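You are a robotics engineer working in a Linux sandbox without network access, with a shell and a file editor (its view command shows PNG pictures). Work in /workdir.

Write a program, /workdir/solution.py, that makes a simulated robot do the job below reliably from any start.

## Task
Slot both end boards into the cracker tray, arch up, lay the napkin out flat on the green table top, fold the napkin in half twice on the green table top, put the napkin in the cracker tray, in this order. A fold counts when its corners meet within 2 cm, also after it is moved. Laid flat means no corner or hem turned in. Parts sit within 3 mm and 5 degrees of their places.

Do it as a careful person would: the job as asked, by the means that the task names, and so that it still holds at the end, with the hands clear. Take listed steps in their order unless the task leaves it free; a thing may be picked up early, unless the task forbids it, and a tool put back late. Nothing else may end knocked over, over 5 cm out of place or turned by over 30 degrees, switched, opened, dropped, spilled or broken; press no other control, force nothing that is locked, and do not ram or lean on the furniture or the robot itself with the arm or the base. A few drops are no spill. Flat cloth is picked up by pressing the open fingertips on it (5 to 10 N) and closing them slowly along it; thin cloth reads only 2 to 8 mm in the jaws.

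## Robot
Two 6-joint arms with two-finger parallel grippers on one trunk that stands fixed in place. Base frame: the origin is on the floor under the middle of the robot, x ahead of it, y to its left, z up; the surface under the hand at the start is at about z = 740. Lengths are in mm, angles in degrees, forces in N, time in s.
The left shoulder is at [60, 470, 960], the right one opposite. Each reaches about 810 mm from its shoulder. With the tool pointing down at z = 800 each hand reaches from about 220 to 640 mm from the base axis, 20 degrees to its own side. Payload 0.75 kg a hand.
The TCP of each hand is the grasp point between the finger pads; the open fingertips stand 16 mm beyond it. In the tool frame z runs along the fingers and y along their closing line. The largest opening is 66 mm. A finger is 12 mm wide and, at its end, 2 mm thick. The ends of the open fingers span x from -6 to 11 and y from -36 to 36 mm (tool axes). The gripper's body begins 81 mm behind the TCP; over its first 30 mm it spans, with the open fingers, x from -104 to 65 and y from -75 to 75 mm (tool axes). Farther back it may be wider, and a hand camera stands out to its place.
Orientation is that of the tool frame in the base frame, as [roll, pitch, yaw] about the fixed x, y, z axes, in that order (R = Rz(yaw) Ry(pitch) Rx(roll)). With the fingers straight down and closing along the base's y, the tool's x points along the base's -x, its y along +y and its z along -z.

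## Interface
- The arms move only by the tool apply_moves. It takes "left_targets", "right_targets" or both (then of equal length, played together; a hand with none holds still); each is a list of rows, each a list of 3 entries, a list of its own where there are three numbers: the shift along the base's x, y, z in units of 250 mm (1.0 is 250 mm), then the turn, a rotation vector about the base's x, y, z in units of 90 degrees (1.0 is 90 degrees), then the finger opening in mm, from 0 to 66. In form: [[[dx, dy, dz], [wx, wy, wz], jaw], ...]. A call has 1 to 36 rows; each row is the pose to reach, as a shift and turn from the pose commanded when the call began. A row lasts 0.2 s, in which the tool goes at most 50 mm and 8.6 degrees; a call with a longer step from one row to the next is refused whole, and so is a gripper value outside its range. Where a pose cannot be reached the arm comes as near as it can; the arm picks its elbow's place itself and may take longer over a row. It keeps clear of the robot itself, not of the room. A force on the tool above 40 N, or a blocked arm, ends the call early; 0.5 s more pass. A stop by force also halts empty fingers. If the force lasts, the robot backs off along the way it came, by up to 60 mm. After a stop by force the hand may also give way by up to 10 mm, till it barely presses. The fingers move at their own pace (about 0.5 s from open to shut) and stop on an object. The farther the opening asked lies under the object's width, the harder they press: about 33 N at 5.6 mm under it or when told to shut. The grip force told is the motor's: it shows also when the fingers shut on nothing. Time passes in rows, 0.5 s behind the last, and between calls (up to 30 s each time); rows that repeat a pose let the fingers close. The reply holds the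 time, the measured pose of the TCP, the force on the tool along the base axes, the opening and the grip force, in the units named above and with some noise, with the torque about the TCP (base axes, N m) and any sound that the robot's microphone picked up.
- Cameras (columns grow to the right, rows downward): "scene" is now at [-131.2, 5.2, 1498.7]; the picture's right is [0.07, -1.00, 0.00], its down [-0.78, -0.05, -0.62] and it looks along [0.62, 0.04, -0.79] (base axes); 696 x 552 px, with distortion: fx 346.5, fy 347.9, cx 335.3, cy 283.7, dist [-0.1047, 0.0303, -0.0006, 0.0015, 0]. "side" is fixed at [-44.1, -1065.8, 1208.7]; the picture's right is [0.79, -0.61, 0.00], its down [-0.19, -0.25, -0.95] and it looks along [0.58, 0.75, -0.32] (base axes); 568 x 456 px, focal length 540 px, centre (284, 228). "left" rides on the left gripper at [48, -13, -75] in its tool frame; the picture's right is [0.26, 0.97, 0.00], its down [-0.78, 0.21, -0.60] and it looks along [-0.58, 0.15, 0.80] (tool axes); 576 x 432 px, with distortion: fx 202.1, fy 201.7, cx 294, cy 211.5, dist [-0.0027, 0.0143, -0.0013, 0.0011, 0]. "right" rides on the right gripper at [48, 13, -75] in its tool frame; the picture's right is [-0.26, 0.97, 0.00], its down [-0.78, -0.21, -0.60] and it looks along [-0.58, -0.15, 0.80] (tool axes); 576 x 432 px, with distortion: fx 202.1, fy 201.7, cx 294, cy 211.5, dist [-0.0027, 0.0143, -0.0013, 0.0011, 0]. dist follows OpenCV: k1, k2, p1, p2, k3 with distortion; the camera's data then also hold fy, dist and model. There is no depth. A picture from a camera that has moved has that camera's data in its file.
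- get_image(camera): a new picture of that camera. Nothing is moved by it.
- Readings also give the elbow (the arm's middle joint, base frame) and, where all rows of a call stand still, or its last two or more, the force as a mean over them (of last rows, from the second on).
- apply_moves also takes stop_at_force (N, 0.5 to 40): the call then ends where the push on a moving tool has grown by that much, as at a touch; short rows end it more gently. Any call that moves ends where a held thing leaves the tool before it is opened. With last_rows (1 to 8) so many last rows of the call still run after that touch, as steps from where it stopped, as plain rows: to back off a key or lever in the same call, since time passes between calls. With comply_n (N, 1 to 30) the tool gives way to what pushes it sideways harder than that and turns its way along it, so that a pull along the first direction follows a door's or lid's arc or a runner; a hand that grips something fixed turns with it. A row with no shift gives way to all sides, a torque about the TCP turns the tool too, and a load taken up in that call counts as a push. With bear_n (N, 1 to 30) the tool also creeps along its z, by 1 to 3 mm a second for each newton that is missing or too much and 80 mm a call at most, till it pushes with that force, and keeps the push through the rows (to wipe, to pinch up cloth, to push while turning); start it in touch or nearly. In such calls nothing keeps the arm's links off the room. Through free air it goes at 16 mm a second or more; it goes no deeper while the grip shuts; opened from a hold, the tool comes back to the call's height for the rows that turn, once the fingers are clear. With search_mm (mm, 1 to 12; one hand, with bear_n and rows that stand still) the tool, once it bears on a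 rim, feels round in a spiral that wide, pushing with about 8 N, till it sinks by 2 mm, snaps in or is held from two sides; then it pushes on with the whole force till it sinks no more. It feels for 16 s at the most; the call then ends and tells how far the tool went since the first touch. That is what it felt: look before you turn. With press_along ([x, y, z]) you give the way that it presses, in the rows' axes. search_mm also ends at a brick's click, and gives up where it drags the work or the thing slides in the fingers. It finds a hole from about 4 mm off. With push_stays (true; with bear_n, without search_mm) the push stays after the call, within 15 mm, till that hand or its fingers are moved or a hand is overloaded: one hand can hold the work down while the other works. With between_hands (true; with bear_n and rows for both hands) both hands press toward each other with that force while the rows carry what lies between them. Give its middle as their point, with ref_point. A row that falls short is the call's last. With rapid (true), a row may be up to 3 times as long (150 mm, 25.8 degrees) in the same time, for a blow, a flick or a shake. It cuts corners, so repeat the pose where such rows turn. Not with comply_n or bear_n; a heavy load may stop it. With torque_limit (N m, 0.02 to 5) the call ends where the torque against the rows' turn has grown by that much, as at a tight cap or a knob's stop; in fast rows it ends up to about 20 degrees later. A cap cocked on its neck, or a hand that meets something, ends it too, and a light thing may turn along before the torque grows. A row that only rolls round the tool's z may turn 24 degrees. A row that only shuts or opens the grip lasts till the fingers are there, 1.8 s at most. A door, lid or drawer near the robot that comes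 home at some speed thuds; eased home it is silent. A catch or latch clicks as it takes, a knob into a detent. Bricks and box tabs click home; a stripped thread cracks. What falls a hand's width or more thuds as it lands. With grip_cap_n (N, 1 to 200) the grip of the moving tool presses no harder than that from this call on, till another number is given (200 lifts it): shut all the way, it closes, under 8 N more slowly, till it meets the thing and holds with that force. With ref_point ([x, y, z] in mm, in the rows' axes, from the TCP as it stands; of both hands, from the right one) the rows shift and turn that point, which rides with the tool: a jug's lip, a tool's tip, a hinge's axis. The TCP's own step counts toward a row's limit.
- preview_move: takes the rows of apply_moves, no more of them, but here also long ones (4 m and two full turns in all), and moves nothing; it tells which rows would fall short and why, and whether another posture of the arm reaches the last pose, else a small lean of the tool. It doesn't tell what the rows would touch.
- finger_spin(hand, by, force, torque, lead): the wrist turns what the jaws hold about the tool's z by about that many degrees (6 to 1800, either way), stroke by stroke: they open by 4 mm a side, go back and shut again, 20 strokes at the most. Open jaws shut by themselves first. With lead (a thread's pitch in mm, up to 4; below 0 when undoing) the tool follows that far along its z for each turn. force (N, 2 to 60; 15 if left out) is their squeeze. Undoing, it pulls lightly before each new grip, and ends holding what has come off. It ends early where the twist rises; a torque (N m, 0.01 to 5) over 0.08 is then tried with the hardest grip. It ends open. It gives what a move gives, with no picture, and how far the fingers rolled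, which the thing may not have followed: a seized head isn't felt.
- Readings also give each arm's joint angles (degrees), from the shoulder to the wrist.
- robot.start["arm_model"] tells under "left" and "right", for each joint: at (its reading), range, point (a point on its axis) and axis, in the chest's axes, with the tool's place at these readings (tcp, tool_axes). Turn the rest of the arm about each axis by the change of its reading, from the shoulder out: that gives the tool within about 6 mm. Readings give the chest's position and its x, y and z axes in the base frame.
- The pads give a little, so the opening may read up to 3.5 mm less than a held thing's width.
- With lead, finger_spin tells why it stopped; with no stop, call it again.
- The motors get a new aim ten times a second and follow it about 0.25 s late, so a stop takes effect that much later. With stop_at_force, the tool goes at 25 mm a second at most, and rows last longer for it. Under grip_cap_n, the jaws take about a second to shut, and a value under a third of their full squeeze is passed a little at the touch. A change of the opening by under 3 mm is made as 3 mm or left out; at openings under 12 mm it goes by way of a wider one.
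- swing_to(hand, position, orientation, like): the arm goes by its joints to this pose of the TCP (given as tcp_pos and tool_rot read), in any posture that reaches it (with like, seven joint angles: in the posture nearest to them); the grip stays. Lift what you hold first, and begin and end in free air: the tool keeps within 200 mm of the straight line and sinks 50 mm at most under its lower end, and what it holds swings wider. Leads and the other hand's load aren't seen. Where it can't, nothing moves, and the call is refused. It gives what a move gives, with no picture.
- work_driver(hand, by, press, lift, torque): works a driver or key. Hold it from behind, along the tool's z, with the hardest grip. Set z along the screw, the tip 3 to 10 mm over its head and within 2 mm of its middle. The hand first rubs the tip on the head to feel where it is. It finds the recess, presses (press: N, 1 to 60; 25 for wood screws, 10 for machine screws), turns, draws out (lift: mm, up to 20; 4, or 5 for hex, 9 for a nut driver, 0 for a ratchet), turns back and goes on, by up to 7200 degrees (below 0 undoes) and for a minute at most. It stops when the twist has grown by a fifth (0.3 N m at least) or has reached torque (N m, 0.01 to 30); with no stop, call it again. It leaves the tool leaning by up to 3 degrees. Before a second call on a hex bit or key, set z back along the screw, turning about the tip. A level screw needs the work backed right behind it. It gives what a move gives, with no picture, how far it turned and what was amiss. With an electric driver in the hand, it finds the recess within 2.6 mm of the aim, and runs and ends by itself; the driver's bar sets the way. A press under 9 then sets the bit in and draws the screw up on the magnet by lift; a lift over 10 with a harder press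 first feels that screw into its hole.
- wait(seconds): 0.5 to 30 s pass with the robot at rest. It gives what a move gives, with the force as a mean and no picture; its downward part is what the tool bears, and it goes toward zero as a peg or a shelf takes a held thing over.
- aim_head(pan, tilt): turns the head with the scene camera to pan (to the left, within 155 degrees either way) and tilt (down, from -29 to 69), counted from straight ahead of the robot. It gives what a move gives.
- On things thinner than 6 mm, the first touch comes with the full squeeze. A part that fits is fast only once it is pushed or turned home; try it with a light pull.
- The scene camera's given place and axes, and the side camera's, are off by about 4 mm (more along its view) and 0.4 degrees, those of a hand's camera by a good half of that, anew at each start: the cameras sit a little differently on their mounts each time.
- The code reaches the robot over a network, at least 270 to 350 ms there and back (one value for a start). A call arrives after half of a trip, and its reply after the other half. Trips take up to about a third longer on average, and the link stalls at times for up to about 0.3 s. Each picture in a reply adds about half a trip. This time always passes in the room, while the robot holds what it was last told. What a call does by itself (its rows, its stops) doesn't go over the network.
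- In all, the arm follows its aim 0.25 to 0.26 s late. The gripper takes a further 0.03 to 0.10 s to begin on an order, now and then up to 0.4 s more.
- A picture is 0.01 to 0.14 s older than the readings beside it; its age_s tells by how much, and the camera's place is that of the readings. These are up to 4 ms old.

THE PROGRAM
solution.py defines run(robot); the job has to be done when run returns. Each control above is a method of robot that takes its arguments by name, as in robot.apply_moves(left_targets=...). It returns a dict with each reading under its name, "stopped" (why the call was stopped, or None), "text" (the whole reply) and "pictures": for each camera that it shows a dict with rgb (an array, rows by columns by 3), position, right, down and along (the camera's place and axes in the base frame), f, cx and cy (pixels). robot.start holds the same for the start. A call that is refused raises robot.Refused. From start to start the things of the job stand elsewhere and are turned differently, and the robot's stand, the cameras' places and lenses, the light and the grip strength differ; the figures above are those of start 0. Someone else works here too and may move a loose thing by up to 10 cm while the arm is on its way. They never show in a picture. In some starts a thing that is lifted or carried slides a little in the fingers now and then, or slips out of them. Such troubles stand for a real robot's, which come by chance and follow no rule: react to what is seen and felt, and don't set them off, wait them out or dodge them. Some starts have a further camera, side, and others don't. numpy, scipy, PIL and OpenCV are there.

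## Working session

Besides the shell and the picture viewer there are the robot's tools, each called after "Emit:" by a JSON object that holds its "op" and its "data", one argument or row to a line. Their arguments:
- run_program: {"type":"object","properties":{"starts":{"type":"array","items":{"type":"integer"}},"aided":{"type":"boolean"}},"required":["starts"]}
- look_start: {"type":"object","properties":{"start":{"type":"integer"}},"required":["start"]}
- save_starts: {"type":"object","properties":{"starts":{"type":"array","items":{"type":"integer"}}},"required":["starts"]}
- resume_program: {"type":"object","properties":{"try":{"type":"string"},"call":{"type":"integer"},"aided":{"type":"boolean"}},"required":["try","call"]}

Start 0 reads:
time: 0.0
left_tcp_pos: [331.6, 123.2, 1012.4]
left_tool_rot: [179.0, -0.7, 179.8]
left_force: [0.2, 0.5, 0.8]
left_ft_torque: [0.04, -0.01, -0.01]
left_finger_gap: 65.9
left_grasp_force: 0.2
left_joint angles: [51.9, 17.1, 0.0, 76.1, 0.0, 88.0, 51.7]
left_elbow: [150.1, 355.8, 1228.9]
right_tcp_pos: [311.9, -730.8, 1033.7]
right_tool_rot: [178.9, -1.2, 179.8]
right_force: [0.5, -0.6, 0.9]
right_ft_torque: [0.01, -0.03, -0.02]
right_finger_gap: 65.9
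right_grasp_force: 0.1
right_joint angles: [-45.9, 1.9, 0.0, 92.8, -0.1, 87.0, -45.7]
right_elbow: [107.9, -519.9, 1258.0]
chest position: [-0.1, -0.2, 960.1]
chest axes: [[1.0, -0.0002, 0.0], [0.0002, 1.0, 0.0], [0.0, 0.0, 1.0]]
head pan, tilt: [3.9, 51.9]
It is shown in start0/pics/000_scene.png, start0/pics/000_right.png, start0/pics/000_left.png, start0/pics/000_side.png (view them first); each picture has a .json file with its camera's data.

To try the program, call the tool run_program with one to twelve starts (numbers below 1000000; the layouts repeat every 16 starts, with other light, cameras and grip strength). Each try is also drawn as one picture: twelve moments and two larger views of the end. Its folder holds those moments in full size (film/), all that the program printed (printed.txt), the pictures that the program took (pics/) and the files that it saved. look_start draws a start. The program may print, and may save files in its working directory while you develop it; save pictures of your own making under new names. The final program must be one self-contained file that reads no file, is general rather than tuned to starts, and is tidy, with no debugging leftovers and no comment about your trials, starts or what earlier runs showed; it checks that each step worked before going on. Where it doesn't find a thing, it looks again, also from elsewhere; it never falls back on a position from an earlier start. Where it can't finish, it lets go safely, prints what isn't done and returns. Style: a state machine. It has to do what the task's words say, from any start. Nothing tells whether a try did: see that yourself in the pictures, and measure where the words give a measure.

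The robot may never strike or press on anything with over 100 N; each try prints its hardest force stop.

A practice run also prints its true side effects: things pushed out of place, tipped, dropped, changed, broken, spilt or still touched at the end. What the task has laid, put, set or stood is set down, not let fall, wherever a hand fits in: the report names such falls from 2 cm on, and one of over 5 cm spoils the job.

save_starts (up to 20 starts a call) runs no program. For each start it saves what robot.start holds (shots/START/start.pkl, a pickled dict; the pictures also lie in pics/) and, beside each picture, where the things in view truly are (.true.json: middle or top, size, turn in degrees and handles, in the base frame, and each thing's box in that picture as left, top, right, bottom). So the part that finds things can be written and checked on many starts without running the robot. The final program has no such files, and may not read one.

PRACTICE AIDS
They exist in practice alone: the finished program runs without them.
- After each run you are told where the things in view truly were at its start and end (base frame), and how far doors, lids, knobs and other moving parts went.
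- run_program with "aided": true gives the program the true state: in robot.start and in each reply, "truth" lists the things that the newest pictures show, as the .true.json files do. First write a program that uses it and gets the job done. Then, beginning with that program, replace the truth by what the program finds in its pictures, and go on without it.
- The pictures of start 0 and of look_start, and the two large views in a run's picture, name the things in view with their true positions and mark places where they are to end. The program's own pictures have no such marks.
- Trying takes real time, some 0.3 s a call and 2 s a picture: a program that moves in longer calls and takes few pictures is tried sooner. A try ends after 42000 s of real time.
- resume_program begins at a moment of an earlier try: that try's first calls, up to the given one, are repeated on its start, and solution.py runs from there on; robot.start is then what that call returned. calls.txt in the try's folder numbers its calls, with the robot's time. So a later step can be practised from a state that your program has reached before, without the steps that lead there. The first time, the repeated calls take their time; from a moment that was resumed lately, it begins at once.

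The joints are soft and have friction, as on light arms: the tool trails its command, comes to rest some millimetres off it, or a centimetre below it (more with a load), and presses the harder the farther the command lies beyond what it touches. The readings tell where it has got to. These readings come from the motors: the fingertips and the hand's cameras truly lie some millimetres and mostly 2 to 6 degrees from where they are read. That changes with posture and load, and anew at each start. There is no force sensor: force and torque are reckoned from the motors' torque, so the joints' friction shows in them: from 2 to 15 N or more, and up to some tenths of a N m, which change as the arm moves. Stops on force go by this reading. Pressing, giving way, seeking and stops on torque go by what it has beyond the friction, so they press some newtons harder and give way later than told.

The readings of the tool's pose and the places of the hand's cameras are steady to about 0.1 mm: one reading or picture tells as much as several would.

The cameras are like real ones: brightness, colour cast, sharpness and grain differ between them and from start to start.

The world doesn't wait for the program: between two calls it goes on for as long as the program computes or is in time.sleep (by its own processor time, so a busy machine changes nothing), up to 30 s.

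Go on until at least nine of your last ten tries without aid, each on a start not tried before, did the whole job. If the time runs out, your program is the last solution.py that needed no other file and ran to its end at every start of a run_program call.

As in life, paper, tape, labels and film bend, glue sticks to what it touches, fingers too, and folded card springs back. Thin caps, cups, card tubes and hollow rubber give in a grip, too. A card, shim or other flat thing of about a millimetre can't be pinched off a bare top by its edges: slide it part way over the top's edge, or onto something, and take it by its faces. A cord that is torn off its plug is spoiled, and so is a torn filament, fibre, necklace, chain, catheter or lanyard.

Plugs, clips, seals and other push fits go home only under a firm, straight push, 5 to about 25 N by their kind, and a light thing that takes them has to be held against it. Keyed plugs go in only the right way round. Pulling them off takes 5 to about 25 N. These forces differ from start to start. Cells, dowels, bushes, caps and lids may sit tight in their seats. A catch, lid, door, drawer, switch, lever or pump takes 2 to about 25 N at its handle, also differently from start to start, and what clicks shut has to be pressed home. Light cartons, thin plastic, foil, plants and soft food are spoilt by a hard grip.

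```bash
cd /workdir; ls -laR . | head -50; nproc; free -g; python3 -c "import cv2, scipy, numpy; print(cv2.__version__, scipy.__version__, numpy.__version__)"; python3 --version
```

```text
.:
total 16
drwxr-xr-x  4 agent agent 4096 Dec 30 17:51 .
drwxr-xr-x 22 root  root  4096 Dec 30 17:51 ..
drwxr-xr-x  2 agent agent 4096 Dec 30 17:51 pics
drwxr-xr-x  3 agent agent 4096 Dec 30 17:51 start0

./pics:
total 8
drwxr-xr-x 2 agent agent 4096 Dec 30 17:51 .
drwxr-xr-x 4 agent agent 4096 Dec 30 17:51 ..

./start0:
total 12
drwxr-xr-x 3 agent agent 4096 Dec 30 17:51 .
drwxr-xr-x 4 agent agent 4096 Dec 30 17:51 ..
drwxr-xr-x 2 agent agent 4096 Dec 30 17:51 pics

./start0/pics:
total 1500
drwxr-xr-x 2 agent agent   4096 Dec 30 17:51 .
drwxr-xr-x 3 agent agent   4096 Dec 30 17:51 ..
-rw-r--r-- 1 agent agent    274 Jan  1  1970 000_left.json
-rw-r--r-- 1 agent agent 338261 Jan  1  1970 000_left.png
-rw-r--r-- 1 agent agent    275 Jan  1  1970 000_right.json
-rw-r--r-- 1 agent agent 367944 Jan  1  1970 000_right.png
-rw-r--r-- 1 agent agent    274 Jan  1  1970 000_scene.json
-rw-r--r-- 1 agent agent 433179 Jan  1  1970 000_scene.png
-rw-r--r-- 1 agent agent    198 Jan  1  1970 000_side.json
-rw-r--r-- 1 agent agent 366809 Jan  1  1970 000_side.png
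2
               total        used        free      shared  buff/cache   available
Mem:               3           0           3           0           0           3
Swap:              0           0           0
4.12.0 1.16.1 2.3.5
Python 3.13.15
```

View /workdir/start0/pics/000_scene.png

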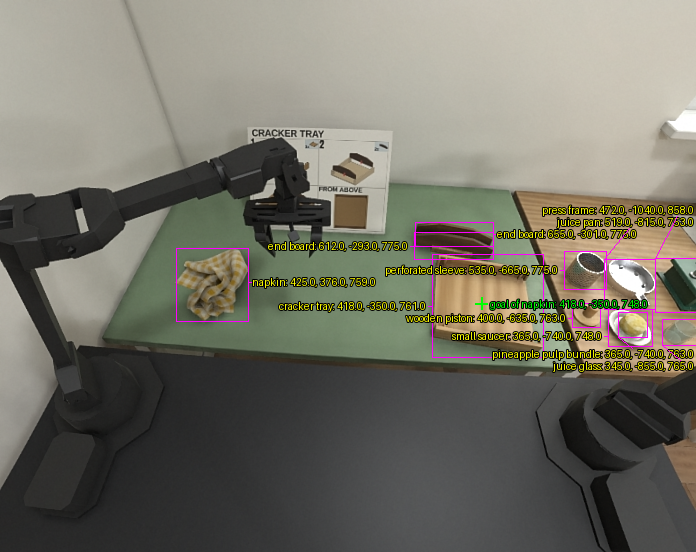

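View /workdir/start0/pics/000_right.png

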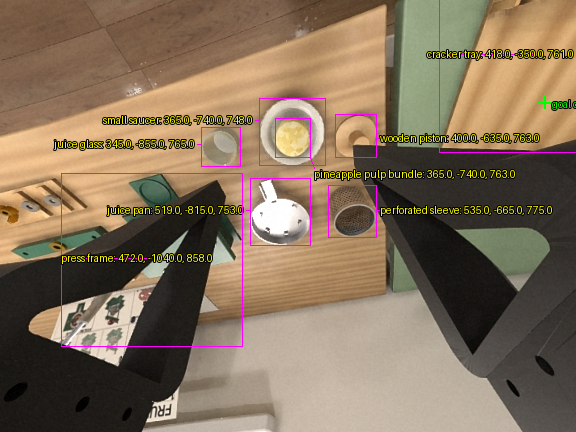

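View /workdir/start0/pics/000_left.png

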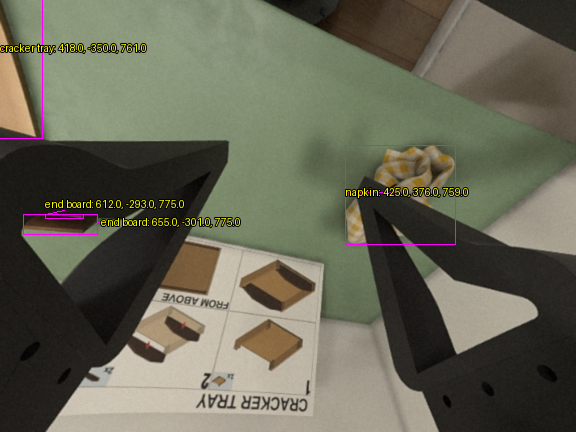

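View /workdir/start0/pics/000_side.png

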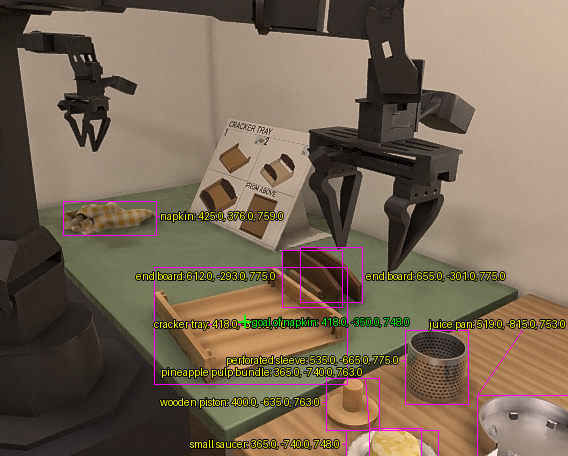

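Emit:
{"op": "save_starts", "data": {
  "starts": [0,1,2,3,4,5,6,7,8,9,10,11,12,13,14,15]
}}

```text
shots/0: start.pkl, pics/000_scene.true.json, pics/000_right.true.json, pics/000_left.true.json, pics/000_side.true.json
shots/1: start.pkl, pics/000_scene.true.json, pics/000_right.true.json, pics/000_left.true.json, pics/000_side.true.json
shots/2: start.pkl, pics/000_scene.true.json, pics/000_right.true.json, pics/000_left.true.json, pics/000_side.true.json
shots/3: start.pkl, pics/000_scene.true.json, pics/000_right.true.json, pics/000_left.true.json, pics/000_side.true.json
shots/4: start.pkl, pics/000_scene.true.json, pics/000_right.true.json, pics/000_left.true.json, pics/000_side.true.json
shots/5: start.pkl, pics/000_scene.true.json, pics/000_right.true.json, pics/000_left.true.json, pics/000_side.true.json
shots/6: start.pkl, pics/000_scene.true.json, pics/000_right.true.json, pics/000_left.true.json, pics/000_side.true.json
shots/7: start.pkl, pics/000_scene.true.json, pics/000_right.true.json, pics/000_left.true.json, pics/000_side.true.json
shots/8: start.pkl, pics/000_scene.true.json, pics/000_right.true.json, pics/000_left.true.json, pics/000_side.true.json
shots/9: start.pkl, pics/000_scene.true.json, pics/000_right.true.json, pics/000_left.true.json, pics/000_side.true.json
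shots/10: start.pkl, pics/000_scene.true.json, pics/000_right.true.json, pics/000_left.true.json, pics/000_side.true.json
shots/11: start.pkl, pics/000_scene.true.json, pics/000_right.true.json, pics/000_left.true.json, pics/000_side.true.json
shots/12: start.pkl, pics/000_scene.true.json, pics/000_right.true.json, pics/000_left.true.json, pics/000_side.true.json
shots/13: start.pkl, pics/000_scene.true.json, pics/000_right.true.json, pics/000_left.true.json, pics/000_side.true.json
shots/14: start.pkl, pics/000_scene.true.json, pics/000_right.true.json, pics/000_left.true.json, pics/000_side.true.json
shots/15: start.pkl, pics/000_scene.true.json, pics/000_right.true.json, pics/000_left.true.json, pics/000_side.true.json
```

```bash
cd /workdir; cat start0/pics/*.json; pip list 2>/dev/null
```

```text
{"position": [285.0, 109.3, 1088.0], "right": [-0.2519, 0.9675, 0.0182], "down": [0.7845, 0.1932, 0.5893], "along": [0.5666, 0.1627, -0.8077], "f": 202.1, "cx": 294.0, "cy": 211.5, "fy": 201.7, "dist": [-0.0027, 0.0143, -0.0013, 0.0011, 0], "model": "radial", "age_s": 0.04}{"position": [266.3, -719.0, 1110.5], "right": [0.2603, 0.9655, 0.0111], "down": [0.7873, -0.2189, 0.5764], "along": [0.559, -0.1414, -0.817], "f": 202.1, "cx": 294.0, "cy": 211.5, "fy": 201.7, "dist": [-0.0027, 0.0143, -0.0013, 0.0011, 0], "model": "radial", "age_s": 0.023}{"position": [-131.2, 5.2, 1498.7], "right": [0.0675, -0.9977, 0.0], "down": [-0.7847, -0.0531, -0.6176], "along": [0.6162, 0.0417, -0.7865], "f": 346.5, "cx": 335.3, "cy": 283.7, "fy": 347.9, "dist": [-0.1047, 0.0303, -0.0006, 0.0015, 0], "model": "radial", "age_s": 0.031}{"position": [-44.1, -1065.8, 1208.7], "right": [0.7935, -0.6085, 0.0], "down": [-0.1949, -0.2541, -0.9474], "along": [0.5765, 0.7517, -0.3202], "f": 539.7, "cx":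 284.0, "cy": 228.0, "age_s": 0.106}
```

```bash
cd /workdir; ls shots/0 shots/0/pics; cat shots/0/pics/000_scene.true.json; python3 -c "
import pickle
d=pickle.load(open('shots/0/start.pkl','rb'))
for k,v in d.items():
    if k=='pictures':
        for c,p in v.items(): print(c,{a:(b if a!='rgb' else b.shape) for a,b in p.items()})
    else: print(k,':',v)
"
```

```text
shots/0:
pics
start.pkl

shots/0/pics:
000_left.json
000_left.png
000_left.true.json
000_right.json
000_right.png
000_right.true.json
000_scene.json
000_scene.png
000_scene.true.json
000_side.json
000_side.png
000_side.true.json
{"time_s": 0.0, "things": [{"name": "cracker tray", "centre": [418.0, -350.0, 761.0], "size": [250.0, 256.0, 42.0], "yaw": -8.0, "tilt": 0, "foot_top_z": [740.0, 782.0], "box": [432, 254, 543, 357]}, {"name": "end board", "centre": [612.0, -293.0, 775.0], "size": [228.0, 10.0, 58.0], "yaw": -100.0, "tilt": 0, "foot_top_z": [746.0, 804.0], "box": [414, 232, 493, 259]}, {"name": "end board", "centre": [655.0, -301.0, 775.0], "size": [228.0, 10.0, 58.0], "yaw": -100.0, "tilt": 0, "foot_top_z": [746.0, 804.0], "box": [415, 222, 493, 246]}, {"name": "napkin", "centre": [425.0, 376.0, 759.0], "corners": [[569.0, 356.0, 748.0], [437.0, 501.0, 741.0], [322.0, 396.0, 768.0], [350.0, 308.0, 741.0]], "top_z": 803.0, "own_corners": [[376.0, 390.0, 740.0], [350.0, 308.0, 741.0], [526.0, 376.0, 741.0], [437.0, 501.0, 741.0]], "lies_open": 0.28, "box": [176, 248, 248, 321]}, {"name": "green table top", "top": [595.0, 40.0, 740.0], "size": [1180.0, 680.0], "yaw": -90.0}, {"name": "cracker tray", "top": [418.0, -350.0, 748.0], "size": [214.0, 214.0], "yaw": -8.0}, {"name": "pineapple pulp bundle", "centre": [365.0, -740.0, 763.0], "size": [58.0, 58.0, 36.0], "yaw": -90.0, "tilt": 0, "foot_top_z":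 [745.0, 781.0], "box": [618, 312, 647, 337]}, {"name": "small saucer", "centre": [365.0, -740.0, 748.0], "size": [110.0, 110.0, 16.0], "yaw": -90.0, "tilt": 0, "foot_top_z": [740.0, 756.0], "box": [608, 309, 652, 346]}, {"name": "juice glass", "centre": [345.0, -855.0, 765.0], "size": [54.0, 53.0, 50.0], "yaw": -90.0, "tilt": 0, "foot_top_z": [740.0, 790.0], "box": [662, 319, 698, 345]}, {"name": "wooden piston", "centre": [400.0, -635.0, 763.0], "size": [71.0, 71.0, 46.0], "yaw": -90.0, "tilt": 0, "foot_top_z": [740.0, 786.0], "box": [572, 303, 600, 327]}, {"name": "perforated sleeve", "centre": [535.0, -665.0, 775.0], "size": [80.0, 80.0, 70.0], "yaw": -90.0, "tilt": 0, "foot_top_z": [740.0, 810.0], "box": [564, 251, 606, 289]}, {"name": "juice pan", "centre": [519.0, -815.0, 753.0], "size": [130.0, 162.0, 26.0], "yaw": -90.0, "tilt": 0, "foot_top_z": [740.0, 766.0], "box": [604, 259, 655, 309]}, {"name": "press frame", "centre": [472.0, -1040.0, 858.0], "size": [222.0, 208.0, 236.0], "yaw": -90.0, "tilt": 0, "foot_top_z": [740.0, 976.0], "box": [655, 258, 700, 312]}]}stopped : None
text : time: 0.0
left_tcp_pos: [331.6, 123.2, 1012.4]
left_tool_rot: [179.0, -0.7, 179.8]
left_force: [0.2, 0.5, 0.8]
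left_ft_torque: [0.04, -0.01, -0.01]
left_finger_gap: 65.9
left_grasp_force: 0.2
left_joint angles: [51.9, 17.1, 0.0, 76.1, 0.0, 88.0, 51.7]
left_elbow: [150.1, 355.8, 1228.9]
right_tcp_pos: [311.9, -730.8, 1033.7]
right_tool_rot: [178.9, -1.2, 179.8]
right_force: [0.5, -0.6, 0.9]
right_ft_torque: [0.01, -0.03, -0.02]
right_finger_gap: 65.9
right_grasp_force: 0.1
right_joint angles: [-45.9, 1.9, 0.0, 92.8, -0.1, 87.0, -45.7]
right_elbow: [107.9, -519.9, 1258.0]
chest position: [-0.1, -0.2, 960.1]
chest axes: [[1.0, -0.0002, 0.0], [0.0002, 1.0, 0.0], [0.0, 0.0, 1.0]]
head pan, tilt: [3.9, 51.9]
time : 0.0
left_tcp_pos : [331.6, 123.2, 1012.4]
left_tool_rot : [179.0, -0.7, 179.8]
left_force : [0.2, 0.5, 0.8]
left_ft_torque : [0.04, -0.01, -0.01]
left_finger_gap : 65.9
left_grasp_force : 0.2
left_joint angles : [51.9, 17.1, 0.0, 76.1, 0.0, 88.0, 51.7]
left_elbow : [150.1, 355.8, 1228.9]
right_tcp_pos : [311.9, -730.8, 1033.7]
right_tool_rot : [178.9, -1.2, 179.8]
right_force : [0.5, -0.6, 0.9]
right_ft_torque : [0.01, -0.03, -0.02]
right_finger_gap : 65.9
right_grasp_force : 0.1
right_joint angles : [-45.9, 1.9, 0.0, 92.8, -0.1, 87.0, -45.7]
right_elbow : [107.9, -519.9, 1258.0]
chest position : [-0.1, -0.2, 960.1]
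chest axes : [[1.0, -0.0002, 0.0], [0.0002, 1.0, 0.0], [0.0, 0.0, 1.0]]
head pan, tilt : [3.9, 51.9]
scene {'position': array([-131.2,    5.2, 1498.7]), 'right': array([ 0.0675, -0.9977,  0.    ]), 'down': array([-0.7847, -0.0531, -0.6176]), 'along': array([ 0.6162,  0.0417, -0.7865]), 'f': 346.5, 'cx': 335.3, 'cy': 283.7, 'fy': 347.9, 'dist': array([-0.1047,  0.0303, -0.0006,  0.0015,  0.    ]), 'model': 'radial', 'age_s': 0.031, 'rgb': (552, 696, 3)}
right {'position': array([ 266.3, -719. , 1110.5]), 'right': array([0.2603, 0.9655, 0.0111]), 'down': array([ 0.7873, -0.2189,  0.5764]), 'along': array([ 0.559 , -0.1414, -0.817 ]), 'f': 202.1, 'cx': 294.0, 'cy': 211.5, 'fy': 201.7, 'dist': array([-0.0027,  0.0143, -0.0013,  0.0011,  0.    ]), 'model': 'radial', 'age_s': 0.023, 'rgb': (432, 576, 3)}
left {'position': array([ 285. ,  109.3, 1088. ]), 'right': array([-0.2519,  0.9675,  0.0182]), 'down': array([0.7845, 0.1932, 0.5893]), 'along': array([ 0.5666,  0.1627, -0.8077]), 'f': 202.1, 'cx': 294.0, 'cy': 211.5, 'fy': 201.7, 'dist': array([-0.0027,  0.0143, -0.0013,  0.0011,  0.    ]), 'model': 'radial', 'age_s': 0.04, 'rgb': (432, 576, 3)}
side {'position': array([  -44.1, -1065.8,  1208.7]), 'right': array([ 0.7935, -0.6085,  0.    ]), 'down': array([-0.1949, -0.2541, -0.9474]), 'along': array([ 0.5765,  0.7517, -0.3202]), 'f': 539.7, 'cx': 284.0, 'cy': 228.0, 'age_s': 0.106, 'rgb': (456, 568, 3)}
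arm_model : {'left': {'at': [51.94, 17.12, 0.0, 76.14, 0.02, 87.98, 51.7], 'range': [[-175.0, 175.0], [-104.0, 70.0], [0.0, 0.0], [2.0, 178.0], [-175.0, 175.0], [-105.0, 126.0], [-175.0, 175.0]], 'point': [[60.0, 470.0, -48.0], [60.0, 470.0, 0.0], [60.0, 470.0, 0.0], [149.5, 355.7, 269.2], [272.6, 198.4, 257.8], [334.2, 119.8, 252.1], [332.7, 121.6, 147.4]], 'axis': [[0.0, 0.0, -1.0], [0.7874, 0.6165, 0.0], [0.0, 0.0, 0.0], [0.7874, 0.6165, 0.0], [-0.6155, 0.7861, 0.0568], [0.7874, 0.6165, -0.0003], [0.0136, -0.0168, 0.9998]], 'slides': [False, False, False, False, False, False, False], 'tcp': [331.5, 123.2, 52.4], 'tool_axes': [[-0.9999, 0.0034, 0.0128], [0.0036, 0.9999, 0.0167], [-0.0128, 0.0168, -0.9998]]}, 'right': {'at': [-45.89, 1.87, 0.0, 92.78, -0.13, 86.96, -45.72], 'range': [[-175.0, 175.0], [-104.0, 70.0], [0.0, 0.0], [2.0, 178.0], [-175.0, 175.0], [-105.0, 126.0], [-175.0, 175.0]], 'point': [[60.0, -470.0, -48.1], [60.0, -470.0, 0.0], [60.0, -470.0, 0.0], [108.2, -519.8, 297.9], [247.0, -662.9, 281.7], [316.4, -734.5, 273.6], [314.2, -732.5, 168.9]], 'axis': [[0.0, 0.0, 1.0], [0.718, 0.6961, 0.0], [0.0, 0.0, 0.0], [0.718, 0.6961, 0.0], [0.6938, -0.7156, -0.0811], [0.7178, 0.6962, -0.0022], [-0.0212, 0.0187, -0.9996]], 'slides': [False, False, False, False, False, False, False], 'tcp': [312.2, -730.7, 73.9], 'tool_axes': [[-0.9998, 0.0034, 0.0205], [0.0038, 0.9998, 0.0186], [-0.0204, 0.0187, -0.9996]]}}
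```

```bash
cd /workdir; mkdir -p v; python3 -c "
import cv2, numpy as np, pickle
ims=[]
for s in range(16):
    d=pickle.load(open(f'shots/{s}/start.pkl','rb'))
    im=d['pictures']['scene']['rgb'][:,:,::-1].copy()
    print(s,im.shape,list(d['pictures']))
    im=cv2.resize(im,(696,552))
    cv2.putText(im,str(s),(10,30),0,1,(0,0,255),2)
    ims.append(im)
for k in range(4):
    cv2.imwrite(f'v/m{k}.png',np.vstack([np.hstack(ims[4*k:4*k+2]),np.hstack(ims[4*k+2:4*k+4])]))
"
```

```text
0 (552, 696, 3) ['scene', 'right', 'left', 'side']
1 (552, 696, 3) ['scene', 'right', 'left', 'side']
2 (552, 696, 3) ['scene', 'right', 'left', 'side']
3 (552, 696, 3) ['scene', 'right', 'left', 'side']
4 (552, 696, 3) ['scene', 'right', 'left', 'side']
5 (552, 696, 3) ['scene', 'right', 'left', 'side']
6 (552, 696, 3) ['scene', 'right', 'left', 'side']
7 (552, 696, 3) ['scene', 'right', 'left', 'side']
8 (552, 696, 3) ['scene', 'right', 'left', 'side']
9 (552, 696, 3) ['scene', 'right', 'left', 'side']
10 (552, 696, 3) ['scene', 'right', 'left', 'side']
11 (552, 696, 3) ['scene', 'right', 'left', 'side']
12 (552, 696, 3) ['scene', 'right', 'left', 'side']
13 (552, 696, 3) ['scene', 'right', 'left', 'side']
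14 (552, 696, 3) ['scene', 'right', 'left', 'side']
15 (552, 696, 3) ['scene', 'right', 'left', 'side']
```

View /workdir/v/m0.png

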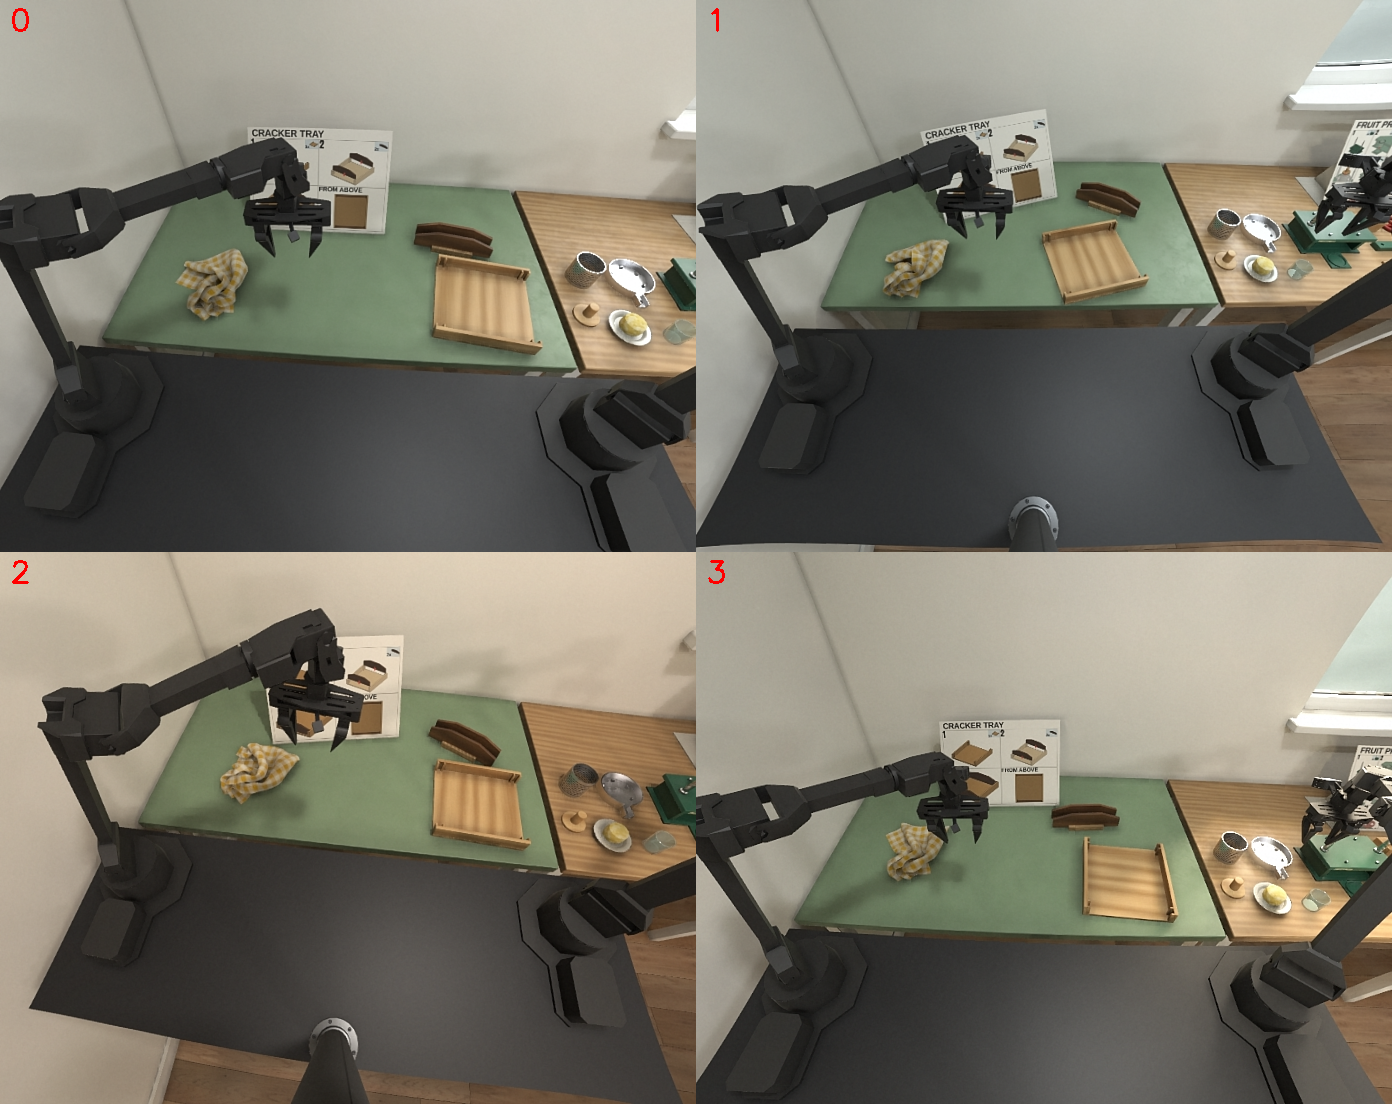

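View /workdir/v/m1.png

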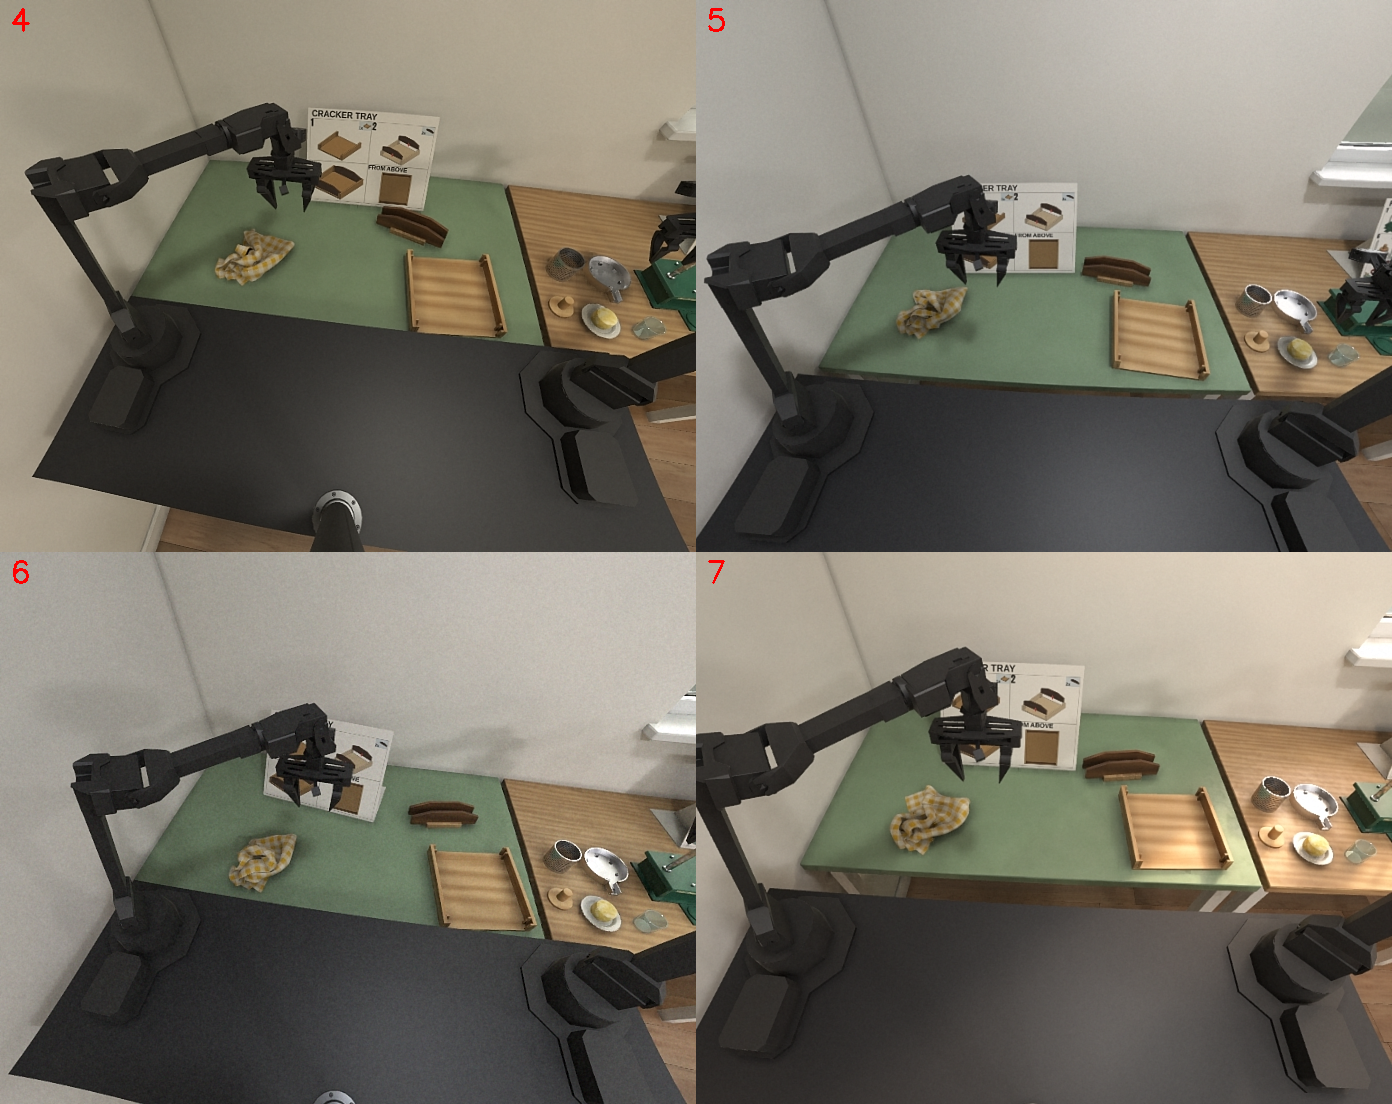

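```bash
cd /workdir; python3 -c "
import json,pickle,glob
for s in range(16):
    T={}
    for f in glob.glob(f'shots/{s}/pics/*.true.json'):
        for t in json.load(open(f))['things']:
            T[(t['name'],str(t.get('centre',t.get('top'))))]=t
    d=pickle.load(open(f'shots/{s}/start.pkl','rb'))
    print('---',s,d['left_tcp_pos'],d['right_tcp_pos'],d['head pan, tilt'],d['pictures']['scene']['position'],d['pictures']['scene']['f'],d['pictures']['left']['f'])
    o=[]
    for k,t in sorted(T.items()):
        if t['name'] in('cracker tray','end board') and 'centre' in t: print('  ',t['name'],t['centre'],t['size'],t['yaw'])
        elif t['name']=='napkin': print('  nap',t['centre'],t['top_z'],t['lies_open'],t['own_corners'])
        elif t['name']=='green table top': print('  tab',t['top'],t['size'],t['yaw'])
        elif t['name']!='cracker tray': o.append(t['name'])
    print('  ',len(o),o[:3])
"
```

```text
--- 0 [331.6, 123.2, 1012.4] [311.9, -730.8, 1033.7] [3.9, 51.9] [-131.2    5.2 1498.7] 346.5 202.1
   cracker tray [418.0, -350.0, 761.0] [250.0, 256.0, 42.0] -8.0
   end board [612.0, -293.0, 775.0] [228.0, 10.0, 58.0] -100.0
   end board [655.0, -301.0, 775.0] [228.0, 10.0, 58.0] -100.0
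  tab [595.0, 40.0, 740.0] [1180.0, 680.0] -90.0
  nap [425.0, 376.0, 759.0] 803.0 0.28 [[376.0, 390.0, 740.0], [350.0, 308.0, 741.0], [526.0, 376.0, 741.0], [437.0, 501.0, 741.0]]
   7 ['juice glass', 'juice pan', 'perforated sleeve']
--- 1 [334.2, 115.9, 1004.6] [331.1, -710.2, 1018.4] [-0.2, 55.9] [-1.3520e+02 -2.0000e-01  1.4935e+03] 301.0 202.1
   cracker tray [449.0, -191.0, 761.0] [250.0, 256.0, 42.0] -166.0
   end board [701.0, -272.0, 775.0] [228.0, 10.0, 58.0] -118.0
   end board [740.0, -292.0, 775.0] [228.0, 10.0, 58.0] -118.0
  tab [645.0, 40.0, 740.0] [1180.0, 680.0] -90.0
  nap [422.0, 370.0, 758.0] 799.0 0.28 [[381.0, 408.0, 741.0], [324.0, 338.0, 741.0], [523.0, 322.0, 741.0], [490.0, 478.0, 741.0]]
   6 ['juice glass', 'juice pan', 'perforated sleeve']
--- 2 [275.6, 88.8, 1073.8] [310.2, -733.8, 1070.2] [7.3, 60.5] [-140.9    8.5 1487.9] 312.1 202.1
   cracker tray [420.0, -344.0, 761.0] [250.0, 256.0, 42.0] 176.0
   end board [635.0, -310.0, 775.0] [228.0, 10.0, 58.0] -120.0
   end board [673.0, -332.0, 775.0] [228.0, 10.0, 58.0] -120.0
  tab [595.0, 40.0, 740.0] [1180.0, 680.0] -90.0
  nap [454.0, 333.0, 758.0] 794.0 0.29 [[426.0, 385.0, 741.0], [341.0, 343.0, 741.0], [533.0, 252.0, 741.0], [528.0, 413.0, 743.0]]
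   6 ['juice glass', 'juice pan', 'perforated sleeve']
--- 3 [369.4, 193.6, 976.5] [432.9, -747.7, 935.3] [1.8, 46.3] [-125.9    2.6 1506.4] 314.8 202.1
   cracker tray [424.0, -257.0, 761.0] [250.0, 256.0, 42.0] -95.0
   end board [646.0, -157.0, 775.0] [228.0, 10.0, 58.0] -86.0
   end board [690.0, -154.0, 775.0] [228.0, 10.0, 58.0] -86.0
  tab [595.0, 90.0, 740.0] [1180.0, 680.0] -90.0
  nap [503.0, 403.0, 756.0] 795.0 0.32 [[456.0, 439.0, 740.0], [428.0, 330.0, 741.0], [617.0, 362.0, 741.0], [582.0, 530.0, 741.0]]
   7 ['juice glass', 'juice pan', 'perforated sleeve']
--- 4 [372.8, 189.0, 1017.1] [355.4, -678.2, 993.6] [7.4, 57.1] [-137.     9.2 1492. ] 303.7 202.1
   cracker tray [351.0, -256.0, 761.0] [250.0, 256.0, 42.0] -87.0
   end board [565.0, -134.0, 775.0] [228.0, 10.0, 58.0] -111.0
   end board [606.0, -149.0, 775.0] [228.0, 10.0, 58.0] -111.0
  tab [545.0, 90.0, 740.0] [1180.0, 680.0] -90.0
  nap [397.0, 352.0, 759.0] 811.0 0.26 [[378.0, 427.0, 741.0], [302.0, 354.0, 741.0], [480.0, 277.0, 741.0], [510.0, 408.0, 741.0]]
   7 ['juice glass', 'juice pan', 'perforated sleeve']
--- 5 [325.4, 138.6, 1046.0] [321.4, -718.9, 965.9] [3.4, 46.3] [-126.     4.8 1506.3] 312.9 202.1
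   cracker tray [412.0, -325.0, 761.0] [250.0, 256.0, 42.0] -97.0
   end board [634.0, -233.0, 775.0] [228.0, 10.0, 58.0] -101.0
   end board [677.0, -242.0, 775.0] [228.0, 10.0, 58.0] -101.0
  tab [595.0, 40.0, 740.0] [1180.0, 680.0] -90.0
  nap [461.0, 363.0, 758.0] 797.0 0.24 [[439.0, 423.0, 741.0], [358.0, 369.0, 744.0], [551.0, 301.0, 741.0], [537.0, 446.0, 741.0]]
   7 ['juice glass', 'juice pan', 'perforated sleeve']
--- 6 [330.0, 126.6, 1040.7] [335.3, -707.0, 1061.3] [8.7, 50.6] [-130.6   11.7 1500.4] 299.6 202.1
   cracker tray [352.0, -332.0, 761.0] [250.0, 256.0, 42.0] -84.0
   end board [595.0, -253.0, 775.0] [228.0, 10.0, 58.0] -81.0
   end board [638.0, -246.0, 775.0] [228.0, 10.0, 58.0] -81.0
  tab [545.0, 90.0, 740.0] [1180.0, 680.0] -90.0
  nap [344.0, 309.0, 760.0] 808.0 0.25 [[311.0, 363.0, 741.0], [246.0, 282.0, 742.0], [453.0, 275.0, 741.0], [368.0, 401.0, 743.0]]
   8 ['juice glass', 'juice pan', 'leaflet']
--- 7 [332.5, 120.1, 1050.1] [321.8, -722.0, 1056.1] [2.7, 53.7] [-132.9    3.4 1496.3] 350.4 202.1
   cracker tray [462.0, -347.0, 761.0] [250.0, 256.0, 42.0] 92.0
   end board [663.0, -233.0, 775.0] [228.0, 10.0, 58.0] -81.0
   end board [706.0, -226.0, 775.0] [228.0, 10.0, 58.0] -81.0
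  tab [645.0, 40.0, 740.0] [1180.0, 680.0] -90.0
  nap [449.0, 323.0, 758.0] 801.0 0.28 [[412.0, 355.0, 741.0], [344.0, 309.0, 742.0], [527.0, 256.0, 741.0], [544.0, 413.0, 741.0]]
   6 ['juice glass', 'juice pan', 'perforated sleeve']
--- 8 [450.8, 290.1, 998.9] [347.4, -692.3, 1069.0] [8.0, 45.7] [-126.1   11.4 1507.3] 344.3 202.1
   cracker tray [374.0, -252.0, 761.0] [250.0, 256.0, 42.0] -87.0
   end board [619.0, -223.0, 775.0] [228.0, 10.0, 58.0] -91.0
   end board [663.0, -223.0, 775.0] [228.0, 10.0, 58.0] -91.0
  tab [545.0, 90.0, 740.0] [1180.0, 680.0] -90.0
  nap [382.0, 425.0, 758.0] 801.0 0.27 [[342.0, 457.0, 741.0], [292.0, 379.0, 748.0], [485.0, 420.0, 741.0], [444.0, 556.0, 741.0]]
   8 ['juice glass', 'juice pan', 'leaflet']
--- 9 [273.2, 94.1, 1052.0] [327.1, -713.1, 989.0] [1.3, 55.3] [-134.5    1.7 1494.2] 330.3 202.1
   cracker tray [362.0, -301.0, 761.0] [250.0, 256.0, 42.0] -89.0
   end board [583.0, -216.0, 775.0] [228.0, 10.0, 58.0] -77.0
   end board [626.0, -206.0, 775.0] [228.0, 10.0, 58.0] -77.0
  tab [545.0, 40.0, 740.0] [1180.0, 680.0] -90.0
  nap [403.0, 327.0, 756.0] 793.0 0.33 [[345.0, 357.0, 740.0], [303.0, 263.0, 741.0], [500.0, 318.0, 741.0], [441.0, 462.0, 741.0]]
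   7 ['juice glass', 'juice pan', 'perforated sleeve']
--- 10 [367.2, 199.3, 983.7] [332.4, -708.6, 1005.7] [4.6, 54.8] [-134.2    5.8 1494.9] 360.7 202.1
   cracker tray [358.0, -330.0, 761.0] [250.0, 256.0, 42.0] -94.0
   end board [549.0, -142.0, 775.0] [228.0, 10.0, 58.0] -101.0
   end board [592.0, -151.0, 775.0] [228.0, 10.0, 58.0] -101.0
  tab [545.0, 40.0, 740.0] [1180.0, 680.0] -90.0
  nap [368.0, 307.0, 759.0] 797.0 0.3 [[337.0, 347.0, 741.0], [260.0, 296.0, 741.0], [458.0, 227.0, 741.0], [481.0, 399.0, 762.0]]
   8 ['juice glass', 'juice pan', 'leaflet']
--- 11 [312.5, 166.5, 1039.0] [341.4, -698.9, 1043.2] [4.6, 57.5] [-137.     5.7 1491.5] 300.2 202.1
   cracker tray [400.0, -270.0, 761.0] [250.0, 256.0, 42.0] -93.0
   end board [621.0, -233.0, 775.0] [228.0, 10.0, 58.0] -120.0
   end board [659.0, -255.0, 775.0] [228.0, 10.0, 58.0] -120.0
  tab [595.0, 90.0, 740.0] [1180.0, 680.0] -90.0
  nap [452.0, 397.0, 756.0] 795.0 0.33 [[399.0, 450.0, 740.0], [340.0, 369.0, 744.0], [544.0, 354.0, 741.0], [484.0, 511.0, 741.0]]
   7 ['juice glass', 'juice pan', 'perforated sleeve']
--- 12 [270.6, 104.1, 1072.5] [318.5, -721.9, 965.4] [3.6, 58.9] [-138.5    4.3 1489.8] 411.6 202.1
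   cracker tray [409.0, -299.0, 761.0] [250.0, 256.0, 42.0] -98.0
   end board [644.0, -271.0, 775.0] [228.0, 10.0, 58.0] -124.0
   end board [681.0, -296.0, 775.0] [228.0, 10.0, 58.0] -124.0
  tab [595.0, 40.0, 740.0] [1180.0, 680.0] -90.0
  nap [437.0, 291.0, 757.0] 805.0 0.33 [[389.0, 340.0, 740.0], [327.0, 268.0, 742.0], [538.0, 235.0, 741.0], [494.0, 418.0, 741.0]]
   7 ['juice glass', 'juice pan', 'perforated sleeve']
--- 13 [360.7, 211.5, 1019.4] [357.1, -676.0, 981.4] [5.7, 52.0] [-131.5    7.5 1498.6] 298.2 202.1
   cracker tray [363.0, -240.0, 761.0] [250.0, 256.0, 42.0] -93.0
   end board [573.0, -130.0, 775.0] [228.0, 10.0, 58.0] -118.0
   end board [612.0, -151.0, 775.0] [228.0, 10.0, 58.0] -118.0
  tab [545.0, 90.0, 740.0] [1180.0, 680.0] -90.0
  nap [368.0, 427.0, 761.0] 803.0 0.24 [[323.0, 471.0, 741.0], [273.0, 386.0, 748.0], [477.0, 423.0, 741.0], [433.0, 533.0, 741.0]]
   7 ['juice glass', 'juice pan', 'perforated sleeve']
--- 14 [321.1, 148.6, 1004.9] [322.8, -719.9, 1030.8] [5.4, 62.2] [-142.6    6.2 1485.9] 309.7 202.1
   cracker tray [420.0, -298.0, 761.0] [250.0, 256.0, 42.0] -83.0
   end board [648.0, -266.0, 775.0] [228.0, 10.0, 58.0] -74.0
   end board [690.0, -254.0, 775.0] [228.0, 10.0, 58.0] -74.0
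  tab [595.0, 40.0, 740.0] [1180.0, 680.0] -90.0
  nap [459.0, 288.0, 760.0] 808.0 0.26 [[442.0, 351.0, 741.0], [354.0, 302.0, 744.0], [549.0, 203.0, 741.0], [567.0, 363.0, 741.0]]
   7 ['juice glass', 'juice pan', 'perforated sleeve']
--- 15 [306.4, 178.5, 1078.3] [364.9, -666.7, 1048.2] [7.4, 49.9] [-129.8   10.1 1501.3] 375.3 202.1
   cracker tray [360.0, -174.0, 761.0] [250.0, 256.0, 42.0] -93.0
   end board [586.0, -141.0, 775.0] [228.0, 10.0, 58.0] -76.0
   end board [628.0, -130.0, 775.0] [228.0, 10.0, 58.0] -76.0
  tab [545.0, 90.0, 740.0] [1180.0, 680.0] -90.0
  nap [422.0, 405.0, 757.0] 799.0 0.3 [[385.0, 452.0, 741.0], [315.0, 373.0, 741.0], [524.0, 367.0, 741.0], [532.0, 508.0, 745.0]]
   7 ['juice glass', 'juice pan', 'perforated sleeve']
```

```bash
cd /workdir; python3 -c "
import cv2, numpy as np, pickle,json
def crop(s,cam,names,m=15,sz=700):
    d=pickle.load(open(f'shots/{s}/start.pkl','rb'))
    im=d['pictures'][cam]['rgb'][:,:,::-1]
    T=[t['box'] for t in json.load(open(f'shots/{s}/pics/000_{cam}.true.json'))['things'] if t['name'] in names and 'box' in t]
    if not T: return np.zeros((sz,sz,3),np.uint8)
    T=np.array(T); x0,y0=T[:,:2].min(0)-m; x1,y1=T[:,2:].max(0)+m
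    c=im[max(y0,0):y1,max(x0,0):x1]
    k=sz/max(c.shape[:2]); c=cv2.resize(c,None,fx=k,fy=k,interpolation=cv2.INTER_CUBIC)
    o=np.zeros((sz,sz,3),np.uint8); o[:c.shape[0],:c.shape[1]]=c[:sz,:sz]; return o
n=['cracker tray','end board']
cv2.imwrite('v/a.png',np.vstack([np.hstack([crop(0,'side',n),crop(7,'side',n)]),np.hstack([crop(12,'scene',n),crop(4,'side',n)])]))
cv2.imwrite('v/b.png',np.vstack([np.hstack([crop(s,'left',['napkin'],sz=350) for s in range(4*k,4*k+4)]) for k in range(4)]))
"
```

```text
(no output)
```

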